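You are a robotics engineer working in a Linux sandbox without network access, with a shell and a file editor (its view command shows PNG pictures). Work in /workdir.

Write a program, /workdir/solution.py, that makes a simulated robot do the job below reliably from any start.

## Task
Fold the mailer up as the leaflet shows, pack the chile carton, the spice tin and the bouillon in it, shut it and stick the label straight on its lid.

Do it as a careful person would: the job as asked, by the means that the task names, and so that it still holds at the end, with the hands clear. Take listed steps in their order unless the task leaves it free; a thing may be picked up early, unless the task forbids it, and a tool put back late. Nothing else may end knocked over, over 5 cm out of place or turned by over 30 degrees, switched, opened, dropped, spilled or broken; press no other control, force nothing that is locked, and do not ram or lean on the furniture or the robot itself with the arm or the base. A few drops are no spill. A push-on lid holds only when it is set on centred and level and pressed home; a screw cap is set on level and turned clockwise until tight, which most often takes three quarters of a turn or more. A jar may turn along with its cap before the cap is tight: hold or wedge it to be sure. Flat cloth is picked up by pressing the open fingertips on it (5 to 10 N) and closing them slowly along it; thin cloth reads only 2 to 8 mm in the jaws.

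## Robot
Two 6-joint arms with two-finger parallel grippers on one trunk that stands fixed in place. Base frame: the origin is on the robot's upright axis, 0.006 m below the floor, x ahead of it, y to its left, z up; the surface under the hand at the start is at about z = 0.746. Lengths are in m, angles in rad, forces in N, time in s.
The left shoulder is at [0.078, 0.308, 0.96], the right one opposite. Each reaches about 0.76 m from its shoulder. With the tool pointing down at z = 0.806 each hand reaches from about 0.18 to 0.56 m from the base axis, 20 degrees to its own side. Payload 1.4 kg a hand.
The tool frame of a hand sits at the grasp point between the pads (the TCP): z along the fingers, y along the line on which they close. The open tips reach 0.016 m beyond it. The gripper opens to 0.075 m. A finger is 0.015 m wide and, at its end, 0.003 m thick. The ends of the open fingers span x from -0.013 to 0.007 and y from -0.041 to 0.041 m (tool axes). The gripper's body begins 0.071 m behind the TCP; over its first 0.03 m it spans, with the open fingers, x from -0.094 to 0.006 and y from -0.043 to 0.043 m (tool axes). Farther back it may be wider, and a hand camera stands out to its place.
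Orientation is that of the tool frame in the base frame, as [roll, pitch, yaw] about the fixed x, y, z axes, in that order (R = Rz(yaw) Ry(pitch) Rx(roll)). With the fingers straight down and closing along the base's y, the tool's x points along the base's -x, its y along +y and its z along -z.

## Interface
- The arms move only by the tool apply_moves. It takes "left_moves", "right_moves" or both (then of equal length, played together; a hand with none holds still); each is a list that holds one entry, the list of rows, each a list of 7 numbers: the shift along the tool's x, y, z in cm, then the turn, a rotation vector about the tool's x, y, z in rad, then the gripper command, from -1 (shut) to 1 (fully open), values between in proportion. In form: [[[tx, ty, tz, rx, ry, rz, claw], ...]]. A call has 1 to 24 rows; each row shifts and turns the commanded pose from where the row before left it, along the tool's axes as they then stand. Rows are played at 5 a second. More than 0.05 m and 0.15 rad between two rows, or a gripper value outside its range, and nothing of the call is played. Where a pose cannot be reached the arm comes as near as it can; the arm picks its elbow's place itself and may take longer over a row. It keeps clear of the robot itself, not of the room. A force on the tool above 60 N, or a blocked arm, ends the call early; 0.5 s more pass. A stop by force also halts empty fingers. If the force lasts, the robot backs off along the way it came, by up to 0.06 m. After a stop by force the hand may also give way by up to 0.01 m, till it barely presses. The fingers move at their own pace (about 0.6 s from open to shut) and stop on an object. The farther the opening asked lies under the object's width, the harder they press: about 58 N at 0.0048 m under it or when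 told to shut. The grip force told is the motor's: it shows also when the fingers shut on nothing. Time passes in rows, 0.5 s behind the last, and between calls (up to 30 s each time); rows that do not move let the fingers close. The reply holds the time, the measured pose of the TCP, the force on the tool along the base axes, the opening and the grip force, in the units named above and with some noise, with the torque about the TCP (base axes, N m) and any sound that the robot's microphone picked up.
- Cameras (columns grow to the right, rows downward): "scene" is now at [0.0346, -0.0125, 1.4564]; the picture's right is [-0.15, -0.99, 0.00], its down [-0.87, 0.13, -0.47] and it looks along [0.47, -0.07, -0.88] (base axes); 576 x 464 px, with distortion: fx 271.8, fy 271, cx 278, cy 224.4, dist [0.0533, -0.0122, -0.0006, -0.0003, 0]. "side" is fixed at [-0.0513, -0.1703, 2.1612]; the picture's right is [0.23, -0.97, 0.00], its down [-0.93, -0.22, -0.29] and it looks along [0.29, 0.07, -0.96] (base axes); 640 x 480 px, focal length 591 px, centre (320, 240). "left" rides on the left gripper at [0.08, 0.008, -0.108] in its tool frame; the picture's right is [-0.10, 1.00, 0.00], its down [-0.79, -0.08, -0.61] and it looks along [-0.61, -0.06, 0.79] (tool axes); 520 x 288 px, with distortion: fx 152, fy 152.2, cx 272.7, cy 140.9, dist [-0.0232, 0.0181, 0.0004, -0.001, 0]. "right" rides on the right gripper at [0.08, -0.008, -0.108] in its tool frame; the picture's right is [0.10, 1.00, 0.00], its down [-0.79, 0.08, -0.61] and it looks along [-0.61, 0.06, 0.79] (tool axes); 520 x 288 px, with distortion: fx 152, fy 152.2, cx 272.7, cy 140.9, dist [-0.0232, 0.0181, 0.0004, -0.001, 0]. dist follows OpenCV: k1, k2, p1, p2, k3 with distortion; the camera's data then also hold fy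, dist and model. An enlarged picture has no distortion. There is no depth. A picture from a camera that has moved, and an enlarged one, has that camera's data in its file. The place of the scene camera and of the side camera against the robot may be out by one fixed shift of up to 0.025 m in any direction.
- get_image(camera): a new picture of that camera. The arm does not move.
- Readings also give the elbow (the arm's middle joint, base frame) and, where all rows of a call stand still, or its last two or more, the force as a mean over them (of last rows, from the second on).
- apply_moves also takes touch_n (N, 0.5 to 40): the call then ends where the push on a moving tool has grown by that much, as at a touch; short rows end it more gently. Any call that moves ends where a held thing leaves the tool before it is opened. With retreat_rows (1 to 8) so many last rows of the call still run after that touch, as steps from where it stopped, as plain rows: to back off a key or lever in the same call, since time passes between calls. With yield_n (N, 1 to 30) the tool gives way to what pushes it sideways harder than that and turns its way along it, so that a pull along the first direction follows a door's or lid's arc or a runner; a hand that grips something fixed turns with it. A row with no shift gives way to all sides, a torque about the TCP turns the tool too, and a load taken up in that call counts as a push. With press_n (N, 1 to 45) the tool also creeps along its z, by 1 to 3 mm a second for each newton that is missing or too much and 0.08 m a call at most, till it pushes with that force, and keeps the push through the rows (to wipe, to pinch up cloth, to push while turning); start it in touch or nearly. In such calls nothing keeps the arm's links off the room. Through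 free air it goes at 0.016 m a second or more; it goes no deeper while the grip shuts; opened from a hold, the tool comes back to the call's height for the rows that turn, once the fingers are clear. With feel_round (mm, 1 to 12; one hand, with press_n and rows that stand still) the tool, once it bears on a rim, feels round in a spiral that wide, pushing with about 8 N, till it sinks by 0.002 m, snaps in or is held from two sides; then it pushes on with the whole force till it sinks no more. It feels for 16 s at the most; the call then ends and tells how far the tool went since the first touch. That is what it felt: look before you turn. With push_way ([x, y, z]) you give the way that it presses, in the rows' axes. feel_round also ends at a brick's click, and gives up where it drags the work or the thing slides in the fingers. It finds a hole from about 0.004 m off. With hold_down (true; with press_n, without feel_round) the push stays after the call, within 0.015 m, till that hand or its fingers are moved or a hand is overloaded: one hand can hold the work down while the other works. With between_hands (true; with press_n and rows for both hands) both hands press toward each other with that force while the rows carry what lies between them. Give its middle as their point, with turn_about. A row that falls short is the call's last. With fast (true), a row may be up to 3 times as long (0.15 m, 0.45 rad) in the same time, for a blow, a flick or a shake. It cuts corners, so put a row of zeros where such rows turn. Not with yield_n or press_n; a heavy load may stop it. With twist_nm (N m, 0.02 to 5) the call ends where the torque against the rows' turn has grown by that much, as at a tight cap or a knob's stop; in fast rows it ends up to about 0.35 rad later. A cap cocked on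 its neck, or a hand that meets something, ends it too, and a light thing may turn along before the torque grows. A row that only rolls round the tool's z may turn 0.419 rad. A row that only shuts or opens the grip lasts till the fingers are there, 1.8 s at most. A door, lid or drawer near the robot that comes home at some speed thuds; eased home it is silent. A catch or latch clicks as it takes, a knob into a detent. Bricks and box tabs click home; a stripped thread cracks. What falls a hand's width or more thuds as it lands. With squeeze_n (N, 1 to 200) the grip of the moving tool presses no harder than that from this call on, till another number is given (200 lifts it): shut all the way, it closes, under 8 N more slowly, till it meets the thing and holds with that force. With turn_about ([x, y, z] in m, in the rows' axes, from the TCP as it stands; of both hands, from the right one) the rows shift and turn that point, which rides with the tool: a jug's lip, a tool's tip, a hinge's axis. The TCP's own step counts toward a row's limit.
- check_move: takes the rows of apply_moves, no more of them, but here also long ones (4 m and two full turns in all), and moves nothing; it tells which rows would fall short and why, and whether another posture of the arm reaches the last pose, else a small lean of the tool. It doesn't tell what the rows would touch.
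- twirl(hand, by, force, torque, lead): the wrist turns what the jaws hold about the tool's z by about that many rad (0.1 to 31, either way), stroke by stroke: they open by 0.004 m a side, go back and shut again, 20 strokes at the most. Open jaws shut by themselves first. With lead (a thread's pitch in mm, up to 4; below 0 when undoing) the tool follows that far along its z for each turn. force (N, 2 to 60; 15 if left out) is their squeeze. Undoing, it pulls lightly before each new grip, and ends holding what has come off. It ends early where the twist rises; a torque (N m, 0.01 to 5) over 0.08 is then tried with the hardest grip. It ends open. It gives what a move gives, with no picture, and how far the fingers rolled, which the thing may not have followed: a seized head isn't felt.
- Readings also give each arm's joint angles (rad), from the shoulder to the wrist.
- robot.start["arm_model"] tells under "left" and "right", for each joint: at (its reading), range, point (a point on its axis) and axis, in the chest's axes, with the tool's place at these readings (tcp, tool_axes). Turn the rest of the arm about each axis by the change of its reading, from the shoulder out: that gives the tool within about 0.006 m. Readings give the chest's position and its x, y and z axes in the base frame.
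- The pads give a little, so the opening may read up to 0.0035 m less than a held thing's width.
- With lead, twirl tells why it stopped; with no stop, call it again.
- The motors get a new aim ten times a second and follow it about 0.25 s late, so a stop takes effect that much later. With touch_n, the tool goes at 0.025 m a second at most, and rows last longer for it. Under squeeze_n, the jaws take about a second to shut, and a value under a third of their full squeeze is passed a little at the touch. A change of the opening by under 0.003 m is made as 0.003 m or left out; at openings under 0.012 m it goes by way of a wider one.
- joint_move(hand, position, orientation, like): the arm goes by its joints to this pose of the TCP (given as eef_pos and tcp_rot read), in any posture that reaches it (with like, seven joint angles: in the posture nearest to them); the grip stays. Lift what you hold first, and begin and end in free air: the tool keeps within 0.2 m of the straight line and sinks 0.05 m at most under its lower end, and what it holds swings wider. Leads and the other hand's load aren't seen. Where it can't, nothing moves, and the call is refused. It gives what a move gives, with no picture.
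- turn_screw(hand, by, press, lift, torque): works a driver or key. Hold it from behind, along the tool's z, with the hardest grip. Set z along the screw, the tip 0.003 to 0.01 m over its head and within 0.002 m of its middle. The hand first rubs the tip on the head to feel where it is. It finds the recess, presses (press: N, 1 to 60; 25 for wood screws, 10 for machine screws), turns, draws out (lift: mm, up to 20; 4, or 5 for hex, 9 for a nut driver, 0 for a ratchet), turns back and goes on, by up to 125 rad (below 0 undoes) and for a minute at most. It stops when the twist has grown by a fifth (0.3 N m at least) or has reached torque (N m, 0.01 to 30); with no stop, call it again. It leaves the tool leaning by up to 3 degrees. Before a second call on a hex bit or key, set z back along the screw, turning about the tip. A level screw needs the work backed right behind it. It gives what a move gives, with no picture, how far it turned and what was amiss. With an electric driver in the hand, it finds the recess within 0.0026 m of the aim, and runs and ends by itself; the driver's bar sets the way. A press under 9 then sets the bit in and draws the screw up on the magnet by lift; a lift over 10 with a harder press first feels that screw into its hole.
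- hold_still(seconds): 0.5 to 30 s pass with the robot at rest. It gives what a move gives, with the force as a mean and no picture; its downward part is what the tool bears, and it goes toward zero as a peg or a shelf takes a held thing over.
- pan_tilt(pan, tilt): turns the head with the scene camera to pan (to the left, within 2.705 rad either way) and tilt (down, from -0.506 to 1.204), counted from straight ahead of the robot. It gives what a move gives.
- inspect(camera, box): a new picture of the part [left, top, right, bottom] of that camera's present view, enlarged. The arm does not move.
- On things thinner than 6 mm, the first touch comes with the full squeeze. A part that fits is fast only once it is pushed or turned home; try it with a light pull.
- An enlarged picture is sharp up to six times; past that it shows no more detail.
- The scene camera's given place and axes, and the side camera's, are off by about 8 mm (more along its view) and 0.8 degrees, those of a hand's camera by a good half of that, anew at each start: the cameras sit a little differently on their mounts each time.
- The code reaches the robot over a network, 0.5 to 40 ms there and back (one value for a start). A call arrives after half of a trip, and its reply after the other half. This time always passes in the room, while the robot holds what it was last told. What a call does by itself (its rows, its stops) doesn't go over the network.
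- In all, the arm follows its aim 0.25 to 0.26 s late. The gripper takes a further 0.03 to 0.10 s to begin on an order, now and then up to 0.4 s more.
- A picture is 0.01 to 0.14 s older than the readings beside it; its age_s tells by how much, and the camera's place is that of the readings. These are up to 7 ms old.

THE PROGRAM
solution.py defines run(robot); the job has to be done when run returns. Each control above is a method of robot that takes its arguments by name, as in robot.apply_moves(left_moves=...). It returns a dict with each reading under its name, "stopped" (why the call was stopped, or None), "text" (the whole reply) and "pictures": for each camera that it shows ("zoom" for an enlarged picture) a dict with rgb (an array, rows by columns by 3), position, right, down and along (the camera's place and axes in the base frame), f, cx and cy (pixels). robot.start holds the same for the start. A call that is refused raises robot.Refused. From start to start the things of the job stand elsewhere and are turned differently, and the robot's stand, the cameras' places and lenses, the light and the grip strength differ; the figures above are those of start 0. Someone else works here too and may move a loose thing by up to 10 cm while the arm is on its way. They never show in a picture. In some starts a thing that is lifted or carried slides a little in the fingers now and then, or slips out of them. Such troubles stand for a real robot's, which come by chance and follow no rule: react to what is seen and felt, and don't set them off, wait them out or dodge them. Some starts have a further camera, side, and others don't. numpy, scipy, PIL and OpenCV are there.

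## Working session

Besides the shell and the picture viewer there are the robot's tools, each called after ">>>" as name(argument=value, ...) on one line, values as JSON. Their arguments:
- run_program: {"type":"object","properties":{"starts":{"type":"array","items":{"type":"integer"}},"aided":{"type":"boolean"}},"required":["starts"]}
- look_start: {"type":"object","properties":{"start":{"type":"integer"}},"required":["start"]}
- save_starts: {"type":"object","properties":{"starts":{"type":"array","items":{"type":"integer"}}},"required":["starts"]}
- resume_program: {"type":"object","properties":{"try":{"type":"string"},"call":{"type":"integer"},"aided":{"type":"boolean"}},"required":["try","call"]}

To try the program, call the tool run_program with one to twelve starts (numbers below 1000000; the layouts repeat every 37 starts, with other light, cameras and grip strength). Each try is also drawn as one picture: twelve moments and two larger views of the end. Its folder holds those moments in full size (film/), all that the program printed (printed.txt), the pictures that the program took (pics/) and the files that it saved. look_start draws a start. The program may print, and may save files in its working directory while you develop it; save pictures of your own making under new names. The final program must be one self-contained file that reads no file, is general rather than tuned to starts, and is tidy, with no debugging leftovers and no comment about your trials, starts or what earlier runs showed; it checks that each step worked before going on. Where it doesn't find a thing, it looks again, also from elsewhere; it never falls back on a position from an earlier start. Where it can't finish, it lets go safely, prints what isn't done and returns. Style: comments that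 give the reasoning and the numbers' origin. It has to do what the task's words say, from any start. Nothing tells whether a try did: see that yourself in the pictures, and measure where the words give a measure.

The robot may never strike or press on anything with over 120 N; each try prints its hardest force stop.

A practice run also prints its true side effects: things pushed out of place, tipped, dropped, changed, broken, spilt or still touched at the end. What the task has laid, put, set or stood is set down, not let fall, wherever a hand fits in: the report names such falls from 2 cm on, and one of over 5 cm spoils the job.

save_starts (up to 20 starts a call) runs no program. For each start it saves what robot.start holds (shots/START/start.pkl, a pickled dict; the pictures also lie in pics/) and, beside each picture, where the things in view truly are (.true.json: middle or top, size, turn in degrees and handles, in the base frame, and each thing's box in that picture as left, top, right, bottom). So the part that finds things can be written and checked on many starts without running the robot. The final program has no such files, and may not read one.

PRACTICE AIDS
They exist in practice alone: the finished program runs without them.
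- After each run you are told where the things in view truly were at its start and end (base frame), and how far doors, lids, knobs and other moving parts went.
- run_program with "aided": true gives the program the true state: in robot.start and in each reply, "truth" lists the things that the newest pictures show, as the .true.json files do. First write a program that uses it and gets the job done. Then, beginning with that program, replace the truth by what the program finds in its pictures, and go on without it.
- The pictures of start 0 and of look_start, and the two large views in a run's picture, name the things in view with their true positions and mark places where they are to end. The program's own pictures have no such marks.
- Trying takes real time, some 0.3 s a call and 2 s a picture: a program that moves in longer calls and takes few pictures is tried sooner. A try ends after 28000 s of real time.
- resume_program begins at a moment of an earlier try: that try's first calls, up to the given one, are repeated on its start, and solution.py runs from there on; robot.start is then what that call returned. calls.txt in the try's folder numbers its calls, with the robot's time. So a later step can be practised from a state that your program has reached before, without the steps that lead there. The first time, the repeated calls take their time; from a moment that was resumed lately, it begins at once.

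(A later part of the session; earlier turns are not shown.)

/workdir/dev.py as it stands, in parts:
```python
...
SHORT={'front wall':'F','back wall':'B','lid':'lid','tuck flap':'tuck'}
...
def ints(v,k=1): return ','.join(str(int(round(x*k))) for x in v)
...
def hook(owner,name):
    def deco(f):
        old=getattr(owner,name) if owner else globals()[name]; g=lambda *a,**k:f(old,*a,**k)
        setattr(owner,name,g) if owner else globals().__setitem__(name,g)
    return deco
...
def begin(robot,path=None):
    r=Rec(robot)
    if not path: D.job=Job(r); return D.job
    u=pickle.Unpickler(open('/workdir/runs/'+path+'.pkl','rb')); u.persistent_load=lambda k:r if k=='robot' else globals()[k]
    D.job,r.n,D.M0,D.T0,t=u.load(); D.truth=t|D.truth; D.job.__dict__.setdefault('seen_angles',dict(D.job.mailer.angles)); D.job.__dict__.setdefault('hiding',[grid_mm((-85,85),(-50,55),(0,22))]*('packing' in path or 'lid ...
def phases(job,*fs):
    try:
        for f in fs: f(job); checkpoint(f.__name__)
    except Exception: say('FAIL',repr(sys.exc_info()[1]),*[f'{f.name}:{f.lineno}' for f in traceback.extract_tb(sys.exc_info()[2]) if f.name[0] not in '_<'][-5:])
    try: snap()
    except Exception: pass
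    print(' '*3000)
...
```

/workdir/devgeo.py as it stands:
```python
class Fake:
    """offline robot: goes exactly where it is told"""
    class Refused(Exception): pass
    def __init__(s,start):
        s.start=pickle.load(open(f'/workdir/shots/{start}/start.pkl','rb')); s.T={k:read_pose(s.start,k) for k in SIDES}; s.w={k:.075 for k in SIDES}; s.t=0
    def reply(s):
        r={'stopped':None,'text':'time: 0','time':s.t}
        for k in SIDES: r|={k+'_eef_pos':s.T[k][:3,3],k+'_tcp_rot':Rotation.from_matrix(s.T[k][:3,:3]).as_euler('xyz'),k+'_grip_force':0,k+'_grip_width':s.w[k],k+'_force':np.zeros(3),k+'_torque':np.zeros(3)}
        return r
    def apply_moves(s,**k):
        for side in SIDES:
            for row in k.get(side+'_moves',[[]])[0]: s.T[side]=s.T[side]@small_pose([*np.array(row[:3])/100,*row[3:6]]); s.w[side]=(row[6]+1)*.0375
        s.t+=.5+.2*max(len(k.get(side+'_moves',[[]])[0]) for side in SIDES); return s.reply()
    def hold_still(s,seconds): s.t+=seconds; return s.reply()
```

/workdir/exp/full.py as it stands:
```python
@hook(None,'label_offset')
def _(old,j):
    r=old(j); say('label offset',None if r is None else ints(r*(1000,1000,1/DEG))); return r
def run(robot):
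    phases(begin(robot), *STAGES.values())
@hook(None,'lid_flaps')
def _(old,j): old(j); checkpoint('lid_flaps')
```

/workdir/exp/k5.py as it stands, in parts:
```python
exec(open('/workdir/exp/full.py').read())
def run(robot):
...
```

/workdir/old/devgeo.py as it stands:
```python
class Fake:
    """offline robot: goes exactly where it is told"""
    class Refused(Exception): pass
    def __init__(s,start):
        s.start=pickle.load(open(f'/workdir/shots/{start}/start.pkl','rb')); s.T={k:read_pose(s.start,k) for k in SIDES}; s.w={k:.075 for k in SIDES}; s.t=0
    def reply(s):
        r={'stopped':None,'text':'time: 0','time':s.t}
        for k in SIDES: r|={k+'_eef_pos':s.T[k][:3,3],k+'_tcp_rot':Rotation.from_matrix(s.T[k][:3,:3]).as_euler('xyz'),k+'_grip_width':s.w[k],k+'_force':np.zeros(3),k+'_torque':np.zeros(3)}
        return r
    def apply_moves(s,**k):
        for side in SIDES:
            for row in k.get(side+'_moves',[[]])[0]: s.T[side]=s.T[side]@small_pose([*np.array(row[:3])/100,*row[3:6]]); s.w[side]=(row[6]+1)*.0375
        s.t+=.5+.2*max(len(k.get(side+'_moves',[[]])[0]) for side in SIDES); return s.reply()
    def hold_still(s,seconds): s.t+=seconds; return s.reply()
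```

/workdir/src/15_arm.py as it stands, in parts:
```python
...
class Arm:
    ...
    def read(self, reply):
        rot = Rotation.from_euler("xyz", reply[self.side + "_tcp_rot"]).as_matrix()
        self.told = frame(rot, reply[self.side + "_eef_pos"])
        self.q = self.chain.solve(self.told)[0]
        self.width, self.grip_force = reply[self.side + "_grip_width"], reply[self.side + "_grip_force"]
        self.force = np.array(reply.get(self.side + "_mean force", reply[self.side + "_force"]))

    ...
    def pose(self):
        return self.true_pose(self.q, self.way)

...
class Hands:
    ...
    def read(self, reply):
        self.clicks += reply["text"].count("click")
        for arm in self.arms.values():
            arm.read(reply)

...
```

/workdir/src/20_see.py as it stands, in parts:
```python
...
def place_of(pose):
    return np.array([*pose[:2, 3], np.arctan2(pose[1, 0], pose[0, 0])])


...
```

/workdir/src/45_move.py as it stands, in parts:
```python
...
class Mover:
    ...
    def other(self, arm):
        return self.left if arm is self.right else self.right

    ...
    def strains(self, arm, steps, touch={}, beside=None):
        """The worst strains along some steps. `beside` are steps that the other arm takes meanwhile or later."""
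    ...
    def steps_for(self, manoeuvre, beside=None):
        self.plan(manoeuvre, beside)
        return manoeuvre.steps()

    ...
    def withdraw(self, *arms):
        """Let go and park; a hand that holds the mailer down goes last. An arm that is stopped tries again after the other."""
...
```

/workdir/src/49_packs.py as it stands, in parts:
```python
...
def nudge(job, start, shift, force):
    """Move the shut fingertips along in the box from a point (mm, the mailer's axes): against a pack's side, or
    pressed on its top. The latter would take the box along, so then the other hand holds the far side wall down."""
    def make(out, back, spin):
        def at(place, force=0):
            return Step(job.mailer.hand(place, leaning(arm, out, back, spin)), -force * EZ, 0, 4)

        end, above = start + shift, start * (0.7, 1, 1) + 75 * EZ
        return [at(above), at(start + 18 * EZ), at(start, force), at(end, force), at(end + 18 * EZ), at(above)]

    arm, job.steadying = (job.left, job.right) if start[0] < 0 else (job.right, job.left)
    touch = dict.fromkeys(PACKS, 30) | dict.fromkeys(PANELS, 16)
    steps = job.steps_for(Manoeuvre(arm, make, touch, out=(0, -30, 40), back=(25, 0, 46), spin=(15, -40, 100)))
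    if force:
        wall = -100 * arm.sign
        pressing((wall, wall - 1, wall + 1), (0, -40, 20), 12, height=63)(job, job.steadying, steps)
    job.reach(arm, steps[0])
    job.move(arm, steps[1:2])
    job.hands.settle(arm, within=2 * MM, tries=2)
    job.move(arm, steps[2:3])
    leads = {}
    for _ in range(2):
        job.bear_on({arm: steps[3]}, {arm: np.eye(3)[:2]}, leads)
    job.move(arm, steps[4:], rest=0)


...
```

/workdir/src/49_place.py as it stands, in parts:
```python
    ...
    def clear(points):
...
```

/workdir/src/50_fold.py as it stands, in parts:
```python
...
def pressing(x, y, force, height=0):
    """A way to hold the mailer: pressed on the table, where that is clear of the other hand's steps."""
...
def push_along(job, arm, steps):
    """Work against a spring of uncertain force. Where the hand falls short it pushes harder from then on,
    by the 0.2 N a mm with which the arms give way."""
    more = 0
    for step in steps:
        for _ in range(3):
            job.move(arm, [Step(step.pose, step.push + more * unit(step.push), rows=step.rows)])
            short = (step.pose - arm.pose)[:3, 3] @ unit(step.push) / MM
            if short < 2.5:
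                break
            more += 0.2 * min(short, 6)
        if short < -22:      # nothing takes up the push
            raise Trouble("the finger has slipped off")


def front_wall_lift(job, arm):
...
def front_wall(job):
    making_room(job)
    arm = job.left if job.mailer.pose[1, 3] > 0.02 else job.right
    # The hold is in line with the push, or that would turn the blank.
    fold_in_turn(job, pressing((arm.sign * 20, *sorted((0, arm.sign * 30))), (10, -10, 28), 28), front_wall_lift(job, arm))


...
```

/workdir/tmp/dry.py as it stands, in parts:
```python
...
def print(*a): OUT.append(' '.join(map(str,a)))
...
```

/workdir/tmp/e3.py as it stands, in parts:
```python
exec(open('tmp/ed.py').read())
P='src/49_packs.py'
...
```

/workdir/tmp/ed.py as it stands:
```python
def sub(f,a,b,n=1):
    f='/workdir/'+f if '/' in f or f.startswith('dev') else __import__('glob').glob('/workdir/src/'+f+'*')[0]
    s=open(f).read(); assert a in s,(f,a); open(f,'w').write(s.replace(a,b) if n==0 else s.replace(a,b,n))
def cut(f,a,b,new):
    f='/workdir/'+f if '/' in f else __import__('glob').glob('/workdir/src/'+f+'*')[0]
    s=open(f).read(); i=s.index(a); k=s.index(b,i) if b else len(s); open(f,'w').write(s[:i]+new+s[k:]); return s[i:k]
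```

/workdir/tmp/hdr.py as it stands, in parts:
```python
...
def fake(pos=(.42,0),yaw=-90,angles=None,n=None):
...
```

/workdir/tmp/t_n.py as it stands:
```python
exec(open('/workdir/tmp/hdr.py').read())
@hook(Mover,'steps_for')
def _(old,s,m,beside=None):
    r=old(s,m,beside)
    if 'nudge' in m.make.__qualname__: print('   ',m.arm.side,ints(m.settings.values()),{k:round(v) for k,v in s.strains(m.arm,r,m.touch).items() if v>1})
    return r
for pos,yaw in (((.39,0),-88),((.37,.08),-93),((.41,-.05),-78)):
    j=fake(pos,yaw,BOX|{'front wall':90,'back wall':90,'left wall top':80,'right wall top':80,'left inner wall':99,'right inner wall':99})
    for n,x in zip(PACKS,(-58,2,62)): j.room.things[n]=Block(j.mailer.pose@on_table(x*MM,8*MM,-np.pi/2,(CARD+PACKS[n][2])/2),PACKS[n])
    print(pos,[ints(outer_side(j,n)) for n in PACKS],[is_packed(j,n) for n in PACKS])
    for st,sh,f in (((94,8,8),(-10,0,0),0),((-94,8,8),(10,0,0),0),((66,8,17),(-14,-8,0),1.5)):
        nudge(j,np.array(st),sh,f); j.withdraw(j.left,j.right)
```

```bash
cd /workdir && sed -i 's/out=(0, -30, 40), back=(25, 0, 46), spin=(15, -40, 100)))/out=(0, -27, 20), back=(33, 30, 38), spin=(15, 0, 22)))/' src/49_packs.py && python3 tmp/t_n.py | grep -v "^(" | head -8; for s in 76 78; do echo "--- $s"; awk '/== getting_ready/,/== front_wall/' runs/096_start$s/log.txt | grep "prise\|push_along\|>>\|hold" | cut -c1-100 | sed 's/push_along/PA/' | head -38; done
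```

```text
    right -27,31,12 {'right wall top': 2, 'right inner wall': 3}
    left -27,31,12 {'left wall top': 2, 'left inner wall': 3}
    right 0,33,15 {}
    right -27,31,12 {'right wall top': 2, 'right inner wall': 3}
    left -27,31,12 {'left wall top': 2, 'left inner wall': 3}
    right 0,33,15 {}
    right -27,31,12 {'right wall top': 2, 'right inner wall': 3}
    left -27,31,12 {'left wall top': 2, 'left inner wall': 3}
--- 76
153 hold r-9,25,3 e-2,-2,1 f2,-5,2 |
154 hold r-9,25,3 e5,-10,-14 f3,-1,29 |
163 PA l-40,-111,6 e-4,2,2 f1,-3,-1 w37.4/3 |
164 PA l-40,-109,16 e-4,1,0 f0,-5,-5 w37.4/2 | F9
165 PA l-40,-102,30 e-4,-2,-1 f0,-6,-5 w37.6/2 | F22
166 PA l-40,-92,42 e-4,-6,-1 f2,-6,-2 w37.6/3 | MAI407,105,735/-91/0 F34
167 PA l-40,-92,42 e-4,-4,0 f1,-7,-1 w37.6/4 |
168 PA l-40,-92,42 e-5,-4,1 f0,-7,-1 w37.6/4 |
169 PA l-40,-79,49 e-2,20,14 f0,-2,-2 w37.4/2 | MAI411,105,735/-91/0 F74
>> While trying to fold the front wall: the finger has slipped off.
184 hold r-11,25,3 e-4,-2,4 f2,-2,1 |
185 hold r-11,25,3 e2,-12,-13 f2,-1,28 |
--- 78
157 hold l5,25,3 e-1,1,1 f-2,-4,2 |
158 hold l5,25,3 e-5,-7,-16 f-2,1,28 |
168 PA r40,-111,7 e4,2,0 f-1,-3,0 w37.4/2 |
169 PA r40,-109,18 e3,-1,-3 f1,-4,-4 w37.4/2 | F7
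170 PA r40,-102,32 e3,-4,-3 f0,-6,-5 w37.7/4 | F21
171 PA r40,-102,32 e3,-3,-1 f0,-7,-5 w37.7/4 | MAI417,-56,737/-90/0
172 PA r40,-102,32 e3,-2,-1 f0,-7,-4 w37.7/4 |
173 PA r40,-92,43 e3,1,8 f-2,-7,1 w37.7/4 | F45
174 PA r40,-79,51 e1,19,13 f-1,-2,-2 w37.4/2 | F78
>> While trying to fold the front wall: the finger has slipped off.
188 hold l5,23,3 e1,1,2 f-1,-3,1 |
189 hold l5,23,3 e-2,-6,-13 f0,3,27 |
```

```bash
cd /workdir && sed -i 's/raise Trouble("the finger has slipped off")/raise Trouble("the finger has run ahead and may have slipped off")/' src/50_fold.py; grep -v "recheck" runs/096_start70/log.txt | cut -c1-118 | sed 's/push_along/PA/' | awk 'NR>=1 && NR<=125' | grep -v "picked_up\|insist\|set_aside"
```

```text
1 survey travel | MAI257,107,747/-87/0 CAR297,569,754/-107/0 TIN222,402,754/-85/0 BOU300,-209,753/1/0 LAB448,-101,821/
leaflet 0.82 772,-86,852
leaflet 0.47 744,59,852
9 seen 0.96 285,105,-88
86 seen 0.96 285,105,-88
calibrated on 36 shots
gauge 1,0,0 2
leaflet 0.81 737,-72,857
leaflet 0.46 741,21,857
== getting_ready call 102 t119 cpu8
place 38,22,-76
easiest l pack_pick -30,8,0 plate:11
131 slide_blank l-151,84,11 e0,-2,-2 f-1,0,1 r205,18,11 e1,-2,-2 f1,0,1 |
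135 slide_blank l-151,84,2 e-1,-2,2 f-1,0,7 r204,18,2 e0,-1,1 f0,1,10 |
136 slide_blank l-146,83,11 e1,0,1 f-4,1,-2 w34.2/2 r200,19,11 e-2,0,1 f4,0,-2 w72.2/2 | MAI259,107,747/-88/0 Lbe7 Ro2
137 slide_blank l-247,77,11 e4,1,1 f-2,-2,0 r102,40,11 e0,-1,1 f6,-3,1 w72.2/2 | MAI261,201,747/-83/0 Ri1.0
138 slide_blank l-259,78,44 e0,1,0 f1,-1,-2 r114,38,44 e0,0,-3 f0,0,-1 | MAI258,201,747/-83/0 Lbe1.2 Ro-0.0
169 slide_blank l-220,12,10 e2,-3,0 f0,-1,1 r204,12,11 e2,-2,2 f0,0,1 |
173 slide_blank l-220,12,1 e0,3,4 f-1,1,7 r203,12,2 e3,-3,1 f1,1,9 |
174 slide_blank l-215,12,10 e3,0,-1 f-4,0,-2 w39.8/2 r199,12,11 e-1,-4,-2 f4,0,-2 w72.2/2 | MAI257,198,747/-83/0 Lo1.6
175 slide_blank l-263,86,10 e1,-1,0 f-3,-3,1 r150,123,11 e-3,-1,4 f7,-4,0 | MAI345,259,747/-77/0 Ro3.0
176 slide_blank l-274,85,43 e1,3,-2 f0,0,-2 r162,124,44 e-1,-3,-6 f-1,0,-2 | MAI345,258,747/-78/0 Lo-0.0 Ro0.0 Rt-0.0 
plan l front_wall_lift x=24 ramp=13 lean=23 | plate:13 (3s)
plan r pressing.<locals>.hold x=0 y=27 out=42 back=14 spin=19 | arm:32 F:6 Rfe:7 (3s)
187 hold r0,27,3 e-2,-5,3 f3,-3,2 | MAI345,260,747/-78/0
!! 188 hold stopped in row 10 (right hand): the arm was blocked; the commanded pose is now the measured one
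190 hold r-3,17,5 e0,0,1 f-1,1,1 | MAI342,258,747/-78/0
191 hold r-3,17,5 e3,-9,-12 f1,1,22 | MAI341,257,747/-78/0
plan l front_wall_lift x=40 ramp=14 lean=26 | plate:22 arm:20 pushing arm:5 (3s)
!! 194 go left hand out of reach, approached as far as the arm can: row 2 (row 2: the arm would meet the robot's body;
196 go r-3,20,5 e3,-9,-12 f0,1,22 |
196 go l-41,-117,26 e-1,0,0 f0,0,0 |
>> While trying to fold the front wall: out of reach.
213 look 0.92 -1.0,2.6/-1.4
214 slide_blank l204,50,10 e-2,-2,-1 f-1,0,1 r207,-54,11 e0,0,-1 f0,0,1 |
218 slide_blank l204,50,1 e0,-1,4 f-2,0,5 r207,-53,2 e2,-3,2 f0,-2,7 |
219 slide_blank l204,45,10 e1,-1,-2 f0,3,-1 w39.8/2 r206,-49,11 e0,3,-2 f0,-4,-2 | MAI342,256,748/-78/0
220 slide_blank l241,83,10 e0,-1,1 f-3,0,0 r247,-10,11 e0,3,1 f-2,-2,-1 w23.5/2 | MAI381,225,748/-76/1 Ro1.5
221 slide_blank l241,95,43 e0,-3,-7 f0,0,-2 r247,-22,44 e0,-1,-1 f0,2,-2 | MAI380,225,747/-76/0 Ro-0.0
plan r pressing.<locals>.hold x=0 y=27 out=42 back=14 spin=19 | arm:30 F:6 Rfe:7 (3s)
228 hold r0,27,3 e-3,-2,3 f0,0,2 |
!! 229 hold stopped in row 10 (right hand): the arm was blocked (hand on something outside); the commanded pose is now
231 hold r-5,20,6 e-1,0,1 f0,0,1 | MAI377,224,747/-76/0
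232 hold r-5,20,6 e2,-9,-12 f-2,3,21 | MAI376,224,747/-76/0
plan l front_wall_lift x=40 ramp=20 lean=27 | plate:8 arm:26 (3s)
235 go l-40,-115,1 e-3,-5,1 f2,-2,12 |
236 go l-40,-111,1 e-4,-7,1 f-1,-6,11 w39.8/2 | MAI376,223,747/-76/0
237 go l-40,-111,1 e-4,-7,1 f1,-6,13 w39.8/2 |
238 go l-40,-111,1 e-4,-7,1 f0,-6,10 w39.8/2 |
239 go l-40,-111,1 e-4,-7,1 f1,-7,10 w39.8/2 |
240 go l-40,-111,1 e-4,-7,1 f0,-6,10 w39.8/2 |
241 go l-40,-111,1 e-4,-6,1 f1,-7,8 w40.0/2 |
242 go l-40,-111,1 e-4,-6,1 f1,-6,6 w40.0/2 |
243 go l-40,-111,3 e-1,2,1 f1,-4,-2 | F1.1
244 go l-40,-114,0 e-3,0,2 f2,0,12 |
245 go l-40,-110,0 e-3,-1,3 f-1,-9,11 w40.0/2 |
246 go l-40,-110,0 e-3,-1,3 f0,-8,11 w40.0/3 |
247 go l-40,-110,0 e-3,-1,3 f0,-8,11 w40.0/2 |
248 go l-40,-110,0 e-3,-1,3 f0,-8,10 w40.0/3 |
249 go l-40,-110,0 e-3,-1,3 f2,-7,9 w40.0/3 |
250 go l-40,-110,0 e-3,3,3 f-1,-6,3 w37.5/2 | MAI378,223,747/-76/0
251 PA l-40,-110,6 e-3,1,1 f0,-3,0 w37.5/2 |
252 PA l-40,-108,17 e-3,0,-1 f0,-6,-4 w37.5/2 | F9
253 PA l-40,-101,31 e-3,-4,-3 f1,-7,-5 w37.5/4 | F20
254 PA l-40,-101,31 e-3,-4,-3 f0,-8,-4 w37.8/4 |
255 PA l-40,-101,31 e-3,-3,-1 f0,-7,-5 w37.8/4 |
256 PA l-40,-91,42 e-3,9,7 f1,-6,0 w37.5/3 | MAI385,224,747/-77/0 F45
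257 PA l-40,-78,49 e0,15,9 f1,-5,-3 w37.8/4 | F65 Rfe-4
258 play l-40,-65,52 e0,3,0 f0,-9,1 w37.5/3 r-6,24,6 e6,-4,-12 f-3,7,20 |
259 play l-40,-47,54 e1,-14,-7 f1,-10,1 w37.8/4 r-6,24,6 e6,-4,-12 f0,5,21 |
260 play l-40,-30,50 e-1,-30,-12 f1,-12,2 w37.8/4 r-6,24,6 e6,-4,-12 f-2,8,21 |
261 play l-40,-16,42 e-1,-46,-8 f-2,-13,16 w38.1/6 r-6,24,6 e6,-3,-12 f-2,6,20 |
262 play l-40,-7,32 e-3,-71,-15 f1,-13,11 w38.1/6 r-6,24,6 e7,1,-12 f-1,6,22 | MAI390,225,747/-78/0 F42 Rfe-1.4
266 play l-40,-7,32 e-4,-71,-15 f0,-13,11 w38.1/6 r-6,24,6 e7,1,-12 f-1,6,21 |
267 play l-40,-26,48 e-4,-30,-11 f2,-2,-3 w37.5/3 r-6,24,6 e7,2,-11 f-4,8,21 | MAI390,226,747/-78/0 F64 Rfe-6
268 play l-40,-47,54 e-5,-16,-8 f0,0,-2 r-6,24,6 e8,3,-12 f1,1,21 | F59 Rfe-1.5
269 play l-40,-65,52 e-4,-11,-4 f1,1,-1 r-6,24,6 e8,3,-12 f1,0,21 | F47
270 play l-40,-82,83 e0,2,2 f-1,0,-2 r-6,24,6 e8,3,-12 f2,0,21 | F36
plan r pressing.<locals>.hold x=0 y=25 out=42 back=12 spin=16 | arm:29 F:5 Rfe:7 (4s)
284 hold r0,25,3 e-1,-4,3 f2,-3,2 | MAI386,226,747/-78/0
!! 285 hold stopped in row 10 (right hand): the arm was blocked; the commanded pose is now the measured one
287 hold r-1,15,5 e0,0,1 f1,-1,1 | MAI383,224,747/-77/0
288 hold r-1,15,5 e2,-9,-12 f0,3,21 | MAI382,223,747/-77/0
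plan l front_wall_lift x=40 ramp=17 lean=27 | arm:13 (3s)
292 play l-40,-101,30 e-2,-1,-2 f-2,-2,1 r-1,19,5 e5,-6,-12 f0,-2,22 |
293 play l-40,-91,41 e1,0,2 f2,0,0 r-1,19,5 e4,-7,-12 f0,3,22 | F46
294 play l-40,-79,49 e1,4,4 f1,-3,0 r-1,19,5 e2,-9,-12 f-2,3,22 | F62
295 play l-40,-65,52 e1,-2,-1 f0,-9,-1 w37.5/3 r-1,19,5 e3,-10,-12 f0,4,21 | MAI382,223,747/-78/0 F68
296 play l-40,-48,54 e2,-18,-7 f0,-11,2 w37.8/4 r-1,19,5 e2,-10,-12 f-4,9,22 | MAI383,223,747/-78/0 Rfe-2.6
297 play l-40,-31,50 e-2,-29,-10 f2,-12,2 w37.8/4 r-1,19,5 e4,-8,-12 f-3,9,21 | MAI385,223,747/-79/0 F71
298 play l-40,-17,43 e-2,-44,-5 f-4,-13,15 w38.1/5 r-1,19,5 e4,-7,-12 f-4,9,22 |
299 play l-40,-7,33 e1,-64,-7 f-1,-11,12 w38.1/6 r-1,19,5 e8,1,-11 f-1,7,21 | MAI395,223,747/-79/0 F53 Rfe-1.4
```

```bash
cd /workdir && cat src/49_place.py
```

```text
# ----------------------------------------------------- making room for the work

PANEL_MARKS = {name: np.vstack([PANEL_DOTS[name][::2], *(np.linspace(a, b, int(np.linalg.norm(b - a) / 0.02) + 1, endpoint=False)
                                                         for a, b in zip(panel[3], np.roll(panel[3], 1, axis=0)))])
               for name, panel in PANELS.items()}
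# Where fingers come down beside the blank to raise a wall.
LANDINGS = {"front wall": grid_mm((20, 50, 80), (-150,)), "back wall": grid_mm((-180, -215, -250), (175, 205, 235)),
            "left outer wall": grid_mm((-265,), (-20, 10, 40)), "right outer wall": grid_mm((265,), (-20, 10, 40))}
# Where a hand that folds the ears passes higher than a pack, but lower than the feeder's top.
EAR_ROOM = grid_mm((-180, 180), (0, 60, 120, 170))


def footprint(mailer):
    return np.vstack([carry(mailer.folded()[name], marks) for name, marks in PANEL_MARKS.items()]) * (1, 1, 0)


def work_area(mailer):
    """The table that has to be bare, in the mailer's frame."""
    return np.vstack([footprint(mailer), *(spots for name, spots in LANDINGS.items() if mailer.angles[name] < 70)])


def gap_to(thing, points):
    """From a thing to the nearest of some points on the table."""
    return min(thing.distance(points + up * EZ).min() for up in (5 * MM, 0.07))


def awkwardness(job, pose, area):
    """Both arms can do all their folds with the lid pointing away from the robot and the floor about 0.41 m ahead.
    The feeder and the leaflet must stay where they are; a pack in the way only costs time."""
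    x, y, yaw = place_of(pose)
    total = ((x - 0.412) / 0.022) ** 2 + (min(x - 0.375, 0) / 0.011) ** 4 + (y / 0.075) ** 2 + (wrap(yaw / DEG + 88, 360) / 6) ** 2
    for name, thing in job.room.things.items():
        gap = gap_to(thing, carry(pose, area if name in PACKS or job.mailer.angles["right back ear"] > 70 else np.vstack([area, EAR_ROOM])))
        total += 0.8 * (gap < 0.025) if name in PACKS else np.interp(gap, (-0.05, 0.012, 0.03, 0.09), (500, 10, 2, 0))
    return total


def choose_work_place(job, area):
    return min((on_table(x, y, yaw * DEG, job.mailer.pose[2, 3]) for x in np.arange(0.38, 0.435, 0.01)
                for y in np.arange(-0.15, 0.25, 0.015) for yaw in (-94, -88, -82, -76)), key=lambda pose: awkwardness(job, pose, area))


def clear_paths(job):
    """Ways to the work place, the clearest first."""
    def cost(path):
        points = np.vstack([carry(pose, marks) for pose in path[1:]])
        # The table ends about 0.15 m from the robot's axis, and card that hangs far over catches on its edge.
        return (len(path) + 2 * shortfall(points[:, 0], 110)
                + sum(shortfall(thing.distance(points), 20) * (0.05 if name in PACKS else 3) for name, thing in job.room.things.items()))

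    marks = footprint(job.mailer) + 5 * MM * EZ
    return sorted((slide_path(job.mailer.pose, job.work_place, bulge) for bulge in grid_mm(*[(-100, -50, 0, 50, 100)] * 2)[:, :2]), key=cost)


def grips_along(job, path):
    """The grips, one after the other, that would bring the blank to the end of a path if no pack were in the way; or none."""
    grips = []
    while len(path) > 1 and (grip := slide_grip(job, path, ignored=PACKS)):
        grips, path = grips + [grip], path[len(grip[job.left]) - 1:]
    return grips * (len(path) == 1)


def finger_marks(grips):
    """Where the fingers are lower than a pack in some grips of the blank."""
    steps, low = [edge.step(-6, 0) for grip in grips for edges in grip.values() for edge in edges], HAND_POINTS[:, 2] > -0.03
    return [carry(step.pose, (HAND_POINTS + step.opening * HAND_SPREAD)[low]) for step in steps]


def on_front_wall(mailer, arm, x, lean, radius=40, angle=None):
    """The pose of a hand that has the front wall between its fingers."""
    wall = mailer.pose @ mailer.folded(angle and {"front wall": angle})["front wall"]
    rot = turn(EZ, arm.sign * lean * DEG) @ pointing(EY, arm.sign * EX)
    return wall @ frame(rot, np.array([arm.sign * x, -66.5 - radius, 0]) * MM)


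def drag(job, path):
    """Once the front wall is up, it is the mailer's handle."""
    def dragging(arm):
        def make(x, lean):
            def at(pose, radius=38):
                return on_front_wall(Mailer(pose, job.mailer.angles), arm, x, lean, radius)

            return [Step(at(path[0], 85), opening=0.03), Step(at(path[0])), *(Step(at(pose), opening=0) for pose in path[::-2][::-1]),
                    Step(at(path[-1]), opening=0.03, rows=5), Step(at(path[-1], 85))]

        return Manoeuvre(arm, make, {"front wall": 50}, x=(15, 0, 60), lean=(15, 0, 38))

    manoeuvre = job.easiest(dragging(arm) for arm in (job.left, job.right))[1]
    arm, (above, on, *steps) = manoeuvre.arm, manoeuvre.steps()
    job.reach(arm, above)
    job.look_if_still()
    job.move(arm, [on], rest=0)
    job.grip(arm, 35)
    lag = (arm.pose - arm.goal)[:3, 3] * (1, 1, 0)
    *steps, last, opened, off = moved(steps, lag)
    job.move(arm, [*steps, last], pace=0.012)
    job.bear_on({arm: last}, {arm: np.eye(3)[:2]}, {})
    job.move(arm, [Step(arm.goal, opening=opened.opening, rows=5), off])
    arm.holding, job.mailer.pose = False, path[-1]


def making_room(job):
    """See where the things are now, bring the mailer to a good place, and move the packs out of the way."""
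    def bring():
        flat, paths = job.mailer.angles["front wall"] < 60, clear_paths(job)
        path, grips = next(((path, grips) for path in paths[:15] if flat and (grips := grips_along(job, path))), (paths[0], []))
        clear(np.vstack([*(carry(pose, footprint(job.mailer)) for pose in path[1:]), carry(job.work_place, area), *finger_marks(grips[:1])]))
        if not np.allclose(job.mailer.pose[:3, 3], path[0][:3, 3], atol=0.012):
            raise Trouble("the mailer has moved")
        if flat:
            slide_blank(job, slide_grip(job, path))
        else:
            drag(job, path)

    def is_placed():
        return (np.linalg.norm(place_of(inverse(job.work_place) @ job.mailer.pose) * (1, 1, 0.2)) < 0.016     # as near as the hands can bring it
                or awkwardness(job, job.mailer.pose, area) < awkwardness(job, job.work_place, area) + next(leeway))

    def clear(points):
        def is_clear(name):
            job.update(name)
            return gap_to(job.room.things[name], points) > 0.008

        for name in PACKS:
            if name in job.room.things and gap_to(job.room.things[name], points) < 0.008:
                insist(job, f"move the {name} out of the way", lambda: is_clear(name), lambda: set_aside(job, name, points), tries=5)

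    for name in sorted(job.room.things.keys() - {"leaflet"}):
        job.update(name)
    area, leeway = work_area(job.mailer), iter((1.7, 1.7, 1.7, 1.7, 3, 5, 8, 11, 15))      # in the end a poorer place has to do
    job.work_place = choose_work_place(job, area)
    insist(job, "bring the mailer within reach", is_placed, bring, tries=8)
    clear(carry(job.mailer.pose, area))
```

```bash
cd /workdir && grep -h "^place" runs/08[45]_start33/log.txt runs/0*_start70/log.txt | tr '\n' ';'; echo; cat > tmp/t_f.py <<'E'
exec(open('/workdir/tmp/hdr.py').read())
from multiprocessing import Pool
class Got(Exception): pass
OUT=[]
@hook(Mover,'steps_for')
def _(old,s,m,beside=None):
    r=old(s,m,beside)
    OUT.append(ints(m.settings.values())+' '+' '.join(f'{SHORT.get(k,k)}:{v:.0f}' for k,v in s.strains(m.arm,r,m.touch,beside).items() if v>2))
    if beside is not None: raise Got
    return r
def say(*a,**k): pass
def one(a):
    x,y,yaw=a; res=[]
    for side in ('left','right'):
        j=fake((x,y),yaw); arm=getattr(j,side); OUT.clear()
        st=j.steps_for(front_wall_lift(j,arm))
        try: pressing((arm.sign * 20, *sorted((0, arm.sign * 30))), (10, -10, 28), 28)(j,j.other(arm),st)
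        except Got: pass
        res.append(side[0]+': '+' | '.join(OUT))
    return f'{a} '+'  ## '.join(res)
with Pool(8) as p: print('\n'.join(p.map(one,[(x,y,w) for x in (.38,.41) for y in (.1,.17,.22) for w in (-94,-85,-76)])))
E
nproc; time python3 tmp/t_f.py
```

```text
place 43,24,-76;place 42,24,-76;place 39,24,-94;place 41,13,-88;place 41,12,-88;place 38,24,-76;place 39,24,-94;place 41,13,-88;place 41,10,-88;place 38,24,-76;place 38,24,-76;place 38,24,-76;place 38,24,-76;place 38,22,-76;place 38,22,-76;
2
(0.38, 0.1, -94) l: 27,17,25  | -4,28,42,-5,0   ## r: 27,18,25  | 0,28,42,1,0 arm:5 pushing arm:12
(0.38, 0.1, -85) l: 27,19,25  | -5,28,42,-5,0   ## r: 26,16,25  | 3,27,42,-5,0 
(0.38, 0.1, -76) l: 26,19,25  | 0,27,42,-2,-5 pushing arm:17  ## r: 30,15,25  | 8,28,42,-5,0 
(0.38, 0.17, -94) l: 27,17,25  | -4,28,42,-5,0   ## r: 28,18,25  | 0,13,42,0,0 arm:11 pushing arm:21
(0.38, 0.17, -85) l: 27,19,25  | -7,27,42,-5,-6   ## r: 26,16,25  | 0,28,42,1,1 arm:6 pushing arm:5
(0.38, 0.17, -76) l: 26,19,25  | 0,28,42,1,1 arm:5 pushing arm:2  ## r: 30,15,25  | 8,28,42,-5,0 
(0.38, 0.22, -94) l: 27,17,25  | -4,28,42,-5,0   ## r: 40,22,35 plate:21 reach:171 pushing plate:20 | 0,7,38,2,7 pushing arm:8
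(0.38, 0.22, -85) l: 27,19,25  | 0,28,42,2,1 arm:5  ## r: 40,17,25 reach:58 | 0,27,40,2,7 pushing arm:7
(0.38, 0.22, -76) l: 26,19,25  | 0,26,42,13,17 arm:21 F:6 Rfe:7  ## r: 30,15,25  | 0,28,42,-1,0 arm:2
(0.41, 0.1, -94) l: 26,22,25  | -4,28,42,-5,0   ## r: 26,22,25  | 0,24,42,0,0 arm:6 pushing arm:29
(0.41, 0.1, -85) l: 26,22,25  | -2,23,42,-5,-6   ## r: 26,22,25  | 0,28,42,0,0 arm:3
(0.41, 0.1, -76) l: 26,22,25  | 0,28,42,-2,-5 pushing arm:30  ## r: 26,22,25  | 4,28,42,-5,0 
(0.41, 0.17, -94) l: 26,22,25  | -4,28,42,-5,0   ## r: 39,22,25  | 0,3,42,10,14 arm:11 F:6 Lfe:6 pushing arm:8
(0.41, 0.17, -85) l: 26,22,25  | 0,28,42,0,0 arm:3  ## r: 26,22,25  | 0,28,42,1,0 arm:5 pushing arm:17
(0.41, 0.17, -76) l: 26,22,25  | 0,23,42,5,-6 arm:22  ## r: 26,22,25  | 0,23,42,-5,-11 
(0.41, 0.22, -94) l: 26,22,25  | 0,28,42,1,1 arm:5  ## r: 40,12,27 plate:11 reach:218 pushing plate:7 pushing arm:2 | 0,17,42,15,0 arm:4 F:4 pushing arm:9
(0.41, 0.22, -85) l: 26,22,25  | 0,20,42,5,-11 arm:27  ## r: 40,23,26 reach:105 | 0,11,42,1,1 pushing arm:16
(0.41, 0.22, -76) l: 26,22,25  | 0,10,42,14,19 arm:25 F:6 Rfe:9  ## r: 40,22,25 reach:5 | 0,12,42,-2,0 
real	0m52.223s
user	1m41.357s
sys	0m0.113s
```

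```bash
cd /workdir && python3 - <<'E'
exec(open('tmp/ed.py').read())
sub('50','''    arm = job.left if job.mailer.pose[1, 3] > 0.02 else job.right
    # The hold''','''    # The arms keep clear of each other if the hand toward which the wall lies and faces folds it: a degree counts as 20 mm.
    _, y, yaw = place_of(job.mailer.pose)
    arm = job.left if y > 0.02 * (yaw / DEG + 91) else job.right
    # The hold''')
cut('70','def run(',None,'''def carry_out(job, stage):
    """Each stage begins by seeing what is left to do, so one that fails may be begun anew."""
    try:
        stage(job)
    except Trouble as trouble:
        print(f"Trying once more: {trouble}.")
        job.withdraw(job.left, job.right)
        stage(job)


def run(robot):
    job, todo = Job(robot), dict(STAGES)
    try:
        for name, stage in STAGES.items():
            carry_out(job, stage)
            del todo[name]
    except (Trouble, robot.Refused) as trouble:
        print(f"Giving up: {trouble}. Not done: {', '.join(todo)}.")
    for arm in (job.left, job.right):
        with suppress(Trouble):
            job.withdraw(arm)
''')
sub('exp/full.py','phases(begin(robot), *STAGES.values())','''import functools
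    phases(begin(robot), *[functools.wraps(s)(lambda j,s=s: carry_out(j,s)) for s in STAGES.values()])''')
E
cat src/60_lid.py; awk '/== packing/,/== shutting/' runs/096_start74/log.txt | grep -v "travel |$" | grep "look\|>>\|Lw\|lid[0-9-]" | cut -c1-150 | sed 's/ e[-0-9,]* f[-0-9,]*//g' | head -90
```

```text
# ------------------------------------------------------------------- the lid

def flap_turn(job, arm, name, farthest, rest, **free):
    """Take a flap of the lid between the fingers and turn it: a push against its unbroken crease would fold the lid instead."""
    mailer = job.mailer

    def make(x, lean, y=291, give=0):
        def at(angle, off=0, load=0, **more):
            folds = {name: angle, "lid": mailer.angles["lid"] - give * load}
            rot = turn(EZ, -arm.sign * lean * DEG) @ pointing(-EY, arm.sign * EX)
            pose = mailer.pose @ mailer.folded(folds)[name] @ frame(rot, np.array([arm.sign * x, y, 0]) * MM)
            # The tuck flap would take the lid along, so that is pushed back meanwhile, by `give` degrees.
            return Step(pose @ frame(pos=-off * MM * EZ), mailer.way((give and 2.2 + give / 13) * load * EY), folds=folds, **more)

        now = mailer.angles[name]
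        *turning, last = (at(angle, load=1, opening=0) for angle in np.linspace(now + 30, farthest + 6 * fold.tries, 4))
        return [at(now, 55, opening=0.06), at(now), *turning, *last.held(5), at(rest), at(rest, opening=0.04, rows=4), at(rest, 55)]

    def play(job, arm, steps):
        job.move(arm, steps[:1])
        job.grip(arm, 30)
        job.move(arm, steps[1:])
        arm.holding = False

    fold = Fold(arm, make, {name: 70}, {name: rest}, rest - 12, play, lean=(70, 30, 90), **free)
    return fold


def wing_push(job, arm):
    """Push a wing farther round by its middle. It is to rest square: under 85 degrees it would catch on the side wall,
    and over 100 it would come down on the packs."""
    mailer, name = job.mailer, arm.side + " lid wing"

    def make(**leans):
        def behind(angle, load=0.0, off=0):
            # The lid gives way to the push, and the finger has to follow or it would slide past the crease.
            folds = {name: angle, "lid": mailer.angles["lid"] + load * np.interp(angle, (60, 95, 150), (9, 0, -7 - deeper))}
            wing = mailer.folded(folds)[name]
            at = carry(wing, np.array([arm.sign * np.interp(angle, (40, 100), (134, 129)), 200, -6]) * MM) / MM
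            return Step(mailer.hand(at, swayed(arm, leans, angle / 160), (0, 0, off)), mailer.way(2.2 * load * wing[:3, 2]), 0,
                        3, folds | {name: max(angle, now)})

        now = mailer.angles[name]
        deeper = min(0.6 * fold.tries, 1.2) * np.clip(87 - now, 0, 16)       # a degree of the lid makes about one of the wing's rest
        *pushes, last = (behind(angle, min((angle - now) / 35, 1)) for angle in np.linspace(now + 15, 158, 7))
        return [behind(now - 25, off=45), behind(now - 25), *pushes, *last.held(8), behind(125, 0.4), behind(75), behind(70, off=45)]

    def play(job, arm, steps):
        job.move(arm, steps)
        fold.least = max(90 - 3 * fold.tries, 82)      # the pictures tell a wing's angle only to some degrees

    fold = Fold(arm, make, {name: 12}, {name: 90}, 95, play, **swaying(out=(55, 20, 85), back=(0, -25, 45), spin=(0, -90, 130)))
    return fold


def lid_flaps(job):
    # Resting at about 64 degrees, the tuck flap will press on the front wall from within and so hold the lid shut.
    flap = job.easiest(flap_turn(job, arm, "tuck flap", 115, 64, x=(55, 0, 62), give=(10, 1, 20)) for arm in (job.right, job.left))[1]
    for arm, first in ((job.other(flap.arm), []), (flap.arm, [flap])):      # once bent, the flap is in the holding arm's way
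        wing = flap_turn(job, arm, arm.side + " lid wing", 68, 40, x=(126, 122, 130), y=(212, 200, 222))
        # The front wall is locked by now: holding it with a lean outward would tip the box.
        fold_in_turn(job, partial(by_front_wall, upright=91, force=20), *first, wing, wing_push(job, arm))


def flap_guide(job, arm):
    """Bring the lid down with its corner between the open fingers: the rear tip bears on the lid and the front one bends the
    tuck flap. The flap's end comes level with the front wall at 64 degrees of the lid, and passes behind it if bent by over 103."""
    mailer = job.mailer
    now, rest = mailer.angles["lid"], mailer.angles["tuck flap"]

    def make(x, out):
        def on(lid, flap, behind, ahead, off=0, gap=None):
            """The tips are `behind` and `ahead` of the crease, the front one maybe `off` the flap; or the rear one is a `gap` from it."""
            folds = {"lid": lid, "tuck flap": flap}
            top, face = (mailer.folded(folds)[name] for name in folds)
            rear, front = (carry(panel, np.array([arm.sign * x, 259 + y, -1.5 - z]) * MM) for panel, y, z in ((top, -behind, 0), (face, ahead, off)))
            gap = rear - front if gap is None else gap
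            # The pushes that balance both creases (N m): the flap's takes 0.08 and 0.0025 a degree, the lid's 0.01 a degree up to 0.3,
            # and more as the wings begin to rub.
            on_flap = 0 if off else (0.08 + 0.0025 * (flap - rest)) / (ahead * MM)
            moment = min(0.01 * (lid - now), 0.3) + np.interp(lid, (45, 70), (0, 0.15))
            on_lid = max(moment / MM - on_flap * (ahead + polar(129.5, flap)[0]), 0) / (129.5 - behind)
            rot = turn(EX, np.arctan2(gap[2], gap[1])) @ leaning(arm, out, 0, 90)
            return Step(mailer.hand((front + gap / 2) / MM, rot, (6, 0, 0)), mailer.way(on_lid * top[:3, 2] + on_flap * face[:3, 2]),
                        np.linalg.norm(gap), 3, folds)

        # At first the front tip works alone, and the lid follows by about half of what the flap is bent.
        first, second = (on(max(now, min(now + lid, 54)), rest + flap, 0, 44, off, 0.066 * EY) for lid, flap, off in ((0, 0, 2), (10, 24, 0)))
        bending = [on(max(lid, now, min(now + 22, 54)), *more) for lid, *more in (
            (22, 100, 20, 44), (30, 103, 24, 45), (38, 106, 28, 45), (44, 112, 32, 44), (50, 118, 37, 42), (56, 120, 40, 41),
            (62, 120, 40, 39), (68, 118, 40, 37), (74, 111, 40, 34))]
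        shut = on(92, 90, 20, 0, 20)
        return [*moved([first], 0.03 * EZ), first, second, *bending, on(78, 100, 35, 15, 15),
                *Step(shut.pose, -11 * EZ, shut.opening, 8, shut.folds).held(8), shut, *moved([shut], 0.05 * EZ)]

    return Manoeuvre(arm, make, {"tuck flap": 45, "lid": 45, "front wall": 12}, x=(15, -10, 55), out=(25, 0, 50))


def stop_finger(job, arm, end, x):
    """Set the shut fingers against the front wall (`end` is -1) or the back wall (1), in line with a push that would slide the box."""
    def make(x, out, back, spin):
        return [Step(job.mailer.hand((x, end * y, z), leaning(arm, out, back, spin)), opening=0, rows=3) for y, z in ((90, 75), (90, 44), (71, 44))]

    return Manoeuvre(arm, make, dict.fromkeys(("lid", "back wall", "front wall"), 25),
                     x=(x, x - 25, x + 25), out=(40, 0, 75), back=(10 - 10 * end, -20, 45), spin=(70, -90, 130))


def lid_press(job, arm):
    """Press the lid's front edge down."""
    def make(x, out, back, spin):
        above, on, down, off = (job.mailer.hand((arm.sign * x, *at), leaning(arm, out, back, spin)) for at in (
            (-42, 140), (-48, 85), (-50, 65), (-50, 140)))
        return [Step(above, opening=0), Step(on, -4 * EZ, rows=8, folds={"lid": 82}), Step(down, rows=6, folds={"lid": 92}),
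                *Step(down, -11 * EZ, rows=3, folds={"lid": 92}).held(8), Step(down, NO_PUSH, rows=3, folds={"lid": 92}), Step(off, rows=5)]

    return Manoeuvre(arm, make, dict.fromkeys(PANELS, 15), x=(0, -10, 60), out=(10, 0, 50), back=(5, -10, 35), spin=(20, -60, 130))


def tuck_in(job):
    """The box is light: the guiding hand first draws it forward and later pushes it back, unless the other hand is in the way."""
    def guided(steps, end, later=[]):
        above, near, on = job.steps_for(stop_finger(job, other, end, arm.sign * guide.settings["x"]), [Step(arm.goal), *steps, *later])
        job.reach(other, above)
        job.move(other, [near, on], rest=0)
        axes, leads[other] = mailer.pose[:3, :3].T, np.zeros(3)
        for step in steps:
            job.bear_on({arm: step, other: on}, {arm: np.diag((0.6, 1, 1)) @ axes, other: axes[1:2]}, leads)
            if np.linalg.norm((step.pose - arm.pose)[:3, 3]) > 0.014 and np.linalg.norm(leads[arm]) > 0.025:
                raise Trouble("the lid has caught on a wall")
        for step in later:
            job.rub({arm: step, other: on})
        job.move(other, [near], rest=0)

    guide, mailer, leads = job.easiest(flap_guide(job, arm) for arm in (job.right, job.left))[1], job.mailer, {}
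    arm, other, before = guide.arm, job.other(guide.arm), mailer.angles["lid"]
    job.reach(arm, guide.steps()[0])
    job.look_if_still()
    steps, job.steadying = guide.steps(), other
    job.move(arm, steps[:1])
    job.hands.settle(arm)
    change = next(count for count, step in enumerate(steps[1:], 2) if step.folds["lid"] >= 38)      # only then is there room behind the lid
    try:
        job.move(arm, steps[1:2], rest=0)
        if change > 2:
            guided(steps[2:change], -1)
            job.park(other)
            job.look()
            mailer.angles |= steps[change - 1].folds
            steps = guide.steps()
        guided(steps[change:12], 1, steps[12:])
    except Trouble:     # the lid's corner is still between the fingers, and would be dragged along
        job.rub({arm: Step(arm.pose, NO_PUSH, 0.075, 4)})
        job.rub({arm: Step(frame(steps[0].pose[:3, :3], (*arm.pose[:2, 3], job.room.table + 0.24)), rows=12)})
        mailer.angles |= {"lid": max(before, 0.55 * mailer.angles["lid"]), "tuck flap": 70}
        raise
    mailer.angles |= {"lid": 91, "tuck flap": 90}


def keep_shut(job):
    """The pictures tell the lid's angle only to some degrees, so it is pressed at least once."""
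    press = job.easiest(lid_press(job, arm) for arm in (job.left, job.right))[1]
    insist(job, "shut the lid", lambda: press.performed and job.mailer.angles["lid"] > 86, lambda: job.perform(press), ["lid"])


def shutting(job):
    def attempt():
        if job.mailer.angles["lid"] < 25:      # farther down, the lid covers the front wall by which the mailer is held
            lid_flaps(job)
        tuck_in(job)

    # Unless the flap holds it from within, the lid springs back to about 60 degrees.
    insist(job, "tuck in the flap", lambda: job.mailer.angles["lid"] > 76, attempt, ["lid", "tuck flap"], tries=4)
    job.hiding = []
    job.covered |= {"tuck flap", "left lid wing", "right lid wing"}
    job.mailer.angles |= {"left lid wing": 90, "right lid wing": 90}
    keep_shut(job)


558 look 0.99 0.0,1.7/-0.0
564 play l-158,14,166 | MAI398,-2,748/-89/0 TIN399,-5,758/-177/0 Lw37
572 play l-149,23,156 | MAI405,-13,748/-92/0 CAR414,45,758/-4/0 TIN406,-15,758/179/0 BOU420,-72,757/177/0 lid-2.8 Lw57
576 insist r26,-68,118 | lid0.4
592 play l-147,20,159 | MAI412,-18,748/-94/0 CAR423,40,758/-6/0 TIN412,-20,758/177/0 BOU424,-78,757/175/0 lid-7 Lw73
593 attempt travel | lid-1.4
600 look 0.98 -0.7,1.7/0.0
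607 look 0.98 -0.6,1.8/0.0
612 play l-147,24,160 | MAI421,-25,748/-98/0 CAR434,32,758/-9/0 TIN420,-27,758/173/0 BOU428,-86,757/171/0 lid-7
613 attempt travel | BOU428,-85,757/171/0 lid-1.5
637 by_front_wall r25,-66,36 w2.4/37 | MAI402,-2,748/-88/0 CAR405,57,758/0/0 TIN401,-4,758/-177/0 BOU418,-61,757/-179/0 lid-0.5
645 play l-147,23,160 | MAI410,-11,748/-92/0 CAR417,48,758/-4/0 TIN409,-12,758/179/0 BOU423,-70,757/177/0 lid-6
649 insist r26,-68,118 | lid-1.4
653 look 0.97 -0.4,1.7/-0.1
665 play l-147,24,160 | MAI421,-18,748/-95/0 CAR430,41,758/-7/0 TIN418,-19,758/175/0 BOU429,-78,757/174/0 lid-6
669 insist r26,-68,118 | lid-1.3
673 look 0.97 -0.4,1.7/-0.2
678 look 0.97 -0.5,1.6/0.0
699 play l-147,23,160 | MAI412,-12,748/-92/0 CAR418,48,758/-4/0 TIN409,-13,758/179/0 BOU422,-72,757/177/0 lid-6
703 insist r26,-68,119 | lid-1.3
714 look 0.98 -0.2,1.9/-0.1
719 play l-147,24,160 | MAI421,-21,748/-95/0 CAR428,40,758/-7/0 TIN417,-21,758/176/0 BOU427,-80,757/174/0 lid-6
723 insist r26,-68,120 | lid-1.4
739 play l-147,24,160 | MAI431,-29,748/-98/0 CAR441,32,758/-10/0 TIN426,-28,758/173/0 BOU434,-88,757/171/0 lid-6
740 attempt travel | MAI431,-29,748/-97/0 lid-1.5
747 look 0.98 -0.3,1.5/-0.1
752 look 0.96 -0.4,1.8/-0.0
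757 drag l-27,-102,85 | CAR402,59,758/0/0 TIN397,-2,758/-177/0 BOU414,-61,757/-180/0 lid-0.4
762 look 0.98 -0.5,1.6/-0.0
773 play l-147,22,160 | MAI413,-11,748/-91/0 CAR416,51,758/-4/0 TIN406,-10,758/179/0 BOU421,-70,757/177/0 lid-6
777 insist r26,-67,118 | lid-1.4
781 look 0.97 -0.2,1.6/-0.1
>> While trying to tuck in the flap: could not fold the left lid wing.
784 look 0.98 -0.2,1.7/-0.1
791 look 0.98 -0.1,2.0/0.2
796 play l-149,25,157 | MAI414,-11,748/-91/0 CAR417,51,758/-4/0 TIN408,-10,758/179/0 BOU422,-70,757/177/0 Lw91
804 look 0.98 -0.7,1.9/-0.1
812 look 0.98 -1.0,1.6/-0.1
815 play r38,71,224 w2.4/30 | lid-2.4 tuck1.0
823 look 0.97 -1.0,2.0/-0.1
841 insist l-28,-67,117 | lid-1.3
846 look 0.96 -0.5,1.8/0.1
849 look 0.97 -0.6,1.7/-0.1
858 guided r11,38,193 l15,-71,44 | MAI419,-9,748/-90/0 lid10 tuck85
862 guided r7,-3,166 l15,-71,44 | lid17 tuck102
864 guided r6,-16,150 l15,-71,44 | lid28
865 guided r6,-26,137 l15,-71,44 | MAI419,-7,748/-90/0 CAR419,55,758/-2/0 TIN412,-7,758/-180/0 BOU427,-66,757/178/0 lid
866 guided r6,-23,136 l15,-71,44 | MAI426,-6,748/-90/0 CAR426,56,758/-2/0 TIN418,-6,758/-180/0 BOU434,-65,757/178/0 li
871 look 0.89 -0.8,0.5/0.7
874 guided r6,-27,124 l10,71,44 | MAI432,-5,748/-89/0 CAR432,56,758/-2/0 TIN425,-6,758/-179/0 BOU441,-66,757/179/0 li
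877 guided r4,-14,138 l10,53,44 | MAI431,-3,748/-88/0 CAR430,57,758/-1/0 TIN424,-5,758/-178/0 BOU441,-64,757/180/0 
878 guided r3,-14,129 l10,49,44 | MAI430,-3,748/-87/0 CAR429,57,758/0/0 TIN423,-5,758/-178/0 BOU440,-64,757/-180/
881 guided r3,-17,119 w42.5/2 l10,43,44 | lid56
884 guided r14,-31,99 w42.0/2 l4,73,47 | MAI426,-5,748/-86/0 CAR425,56,758/1/0 TIN421,-6,758/-176/0 BOU439,-66,757/-178/
885 guided r3,-21,110 w42.0/2 l10,43,44 | MAI424,-3,748/-86/0 CAR423,57,758/1/0 TIN419,-4,758/-176/0 BOU437,-64,75
894 guided r-5,-44,95 w43.2/2 l10,58,44 | MAI422,-4,748/-85/0 CAR422,57,758/1/0 TIN418,-6,758/-176/0 BOU436,-66,757
896 guided r11,-52,84 l10,71,44 | MAI413,-6,748/-86/0 CAR413,55,758/1/0 TIN409,-7,758/-176/0 BOU427,-68,757/-178/0
897 guided r11,-64,63 l10,71,44 | MAI415,1,748/-86/0 CAR415,61,758/1/0 TIN411,-1,758/-176/0 BOU429,-62,757/-178/0 li
909 look 0.95 Lw91-10 Rw91-15
```

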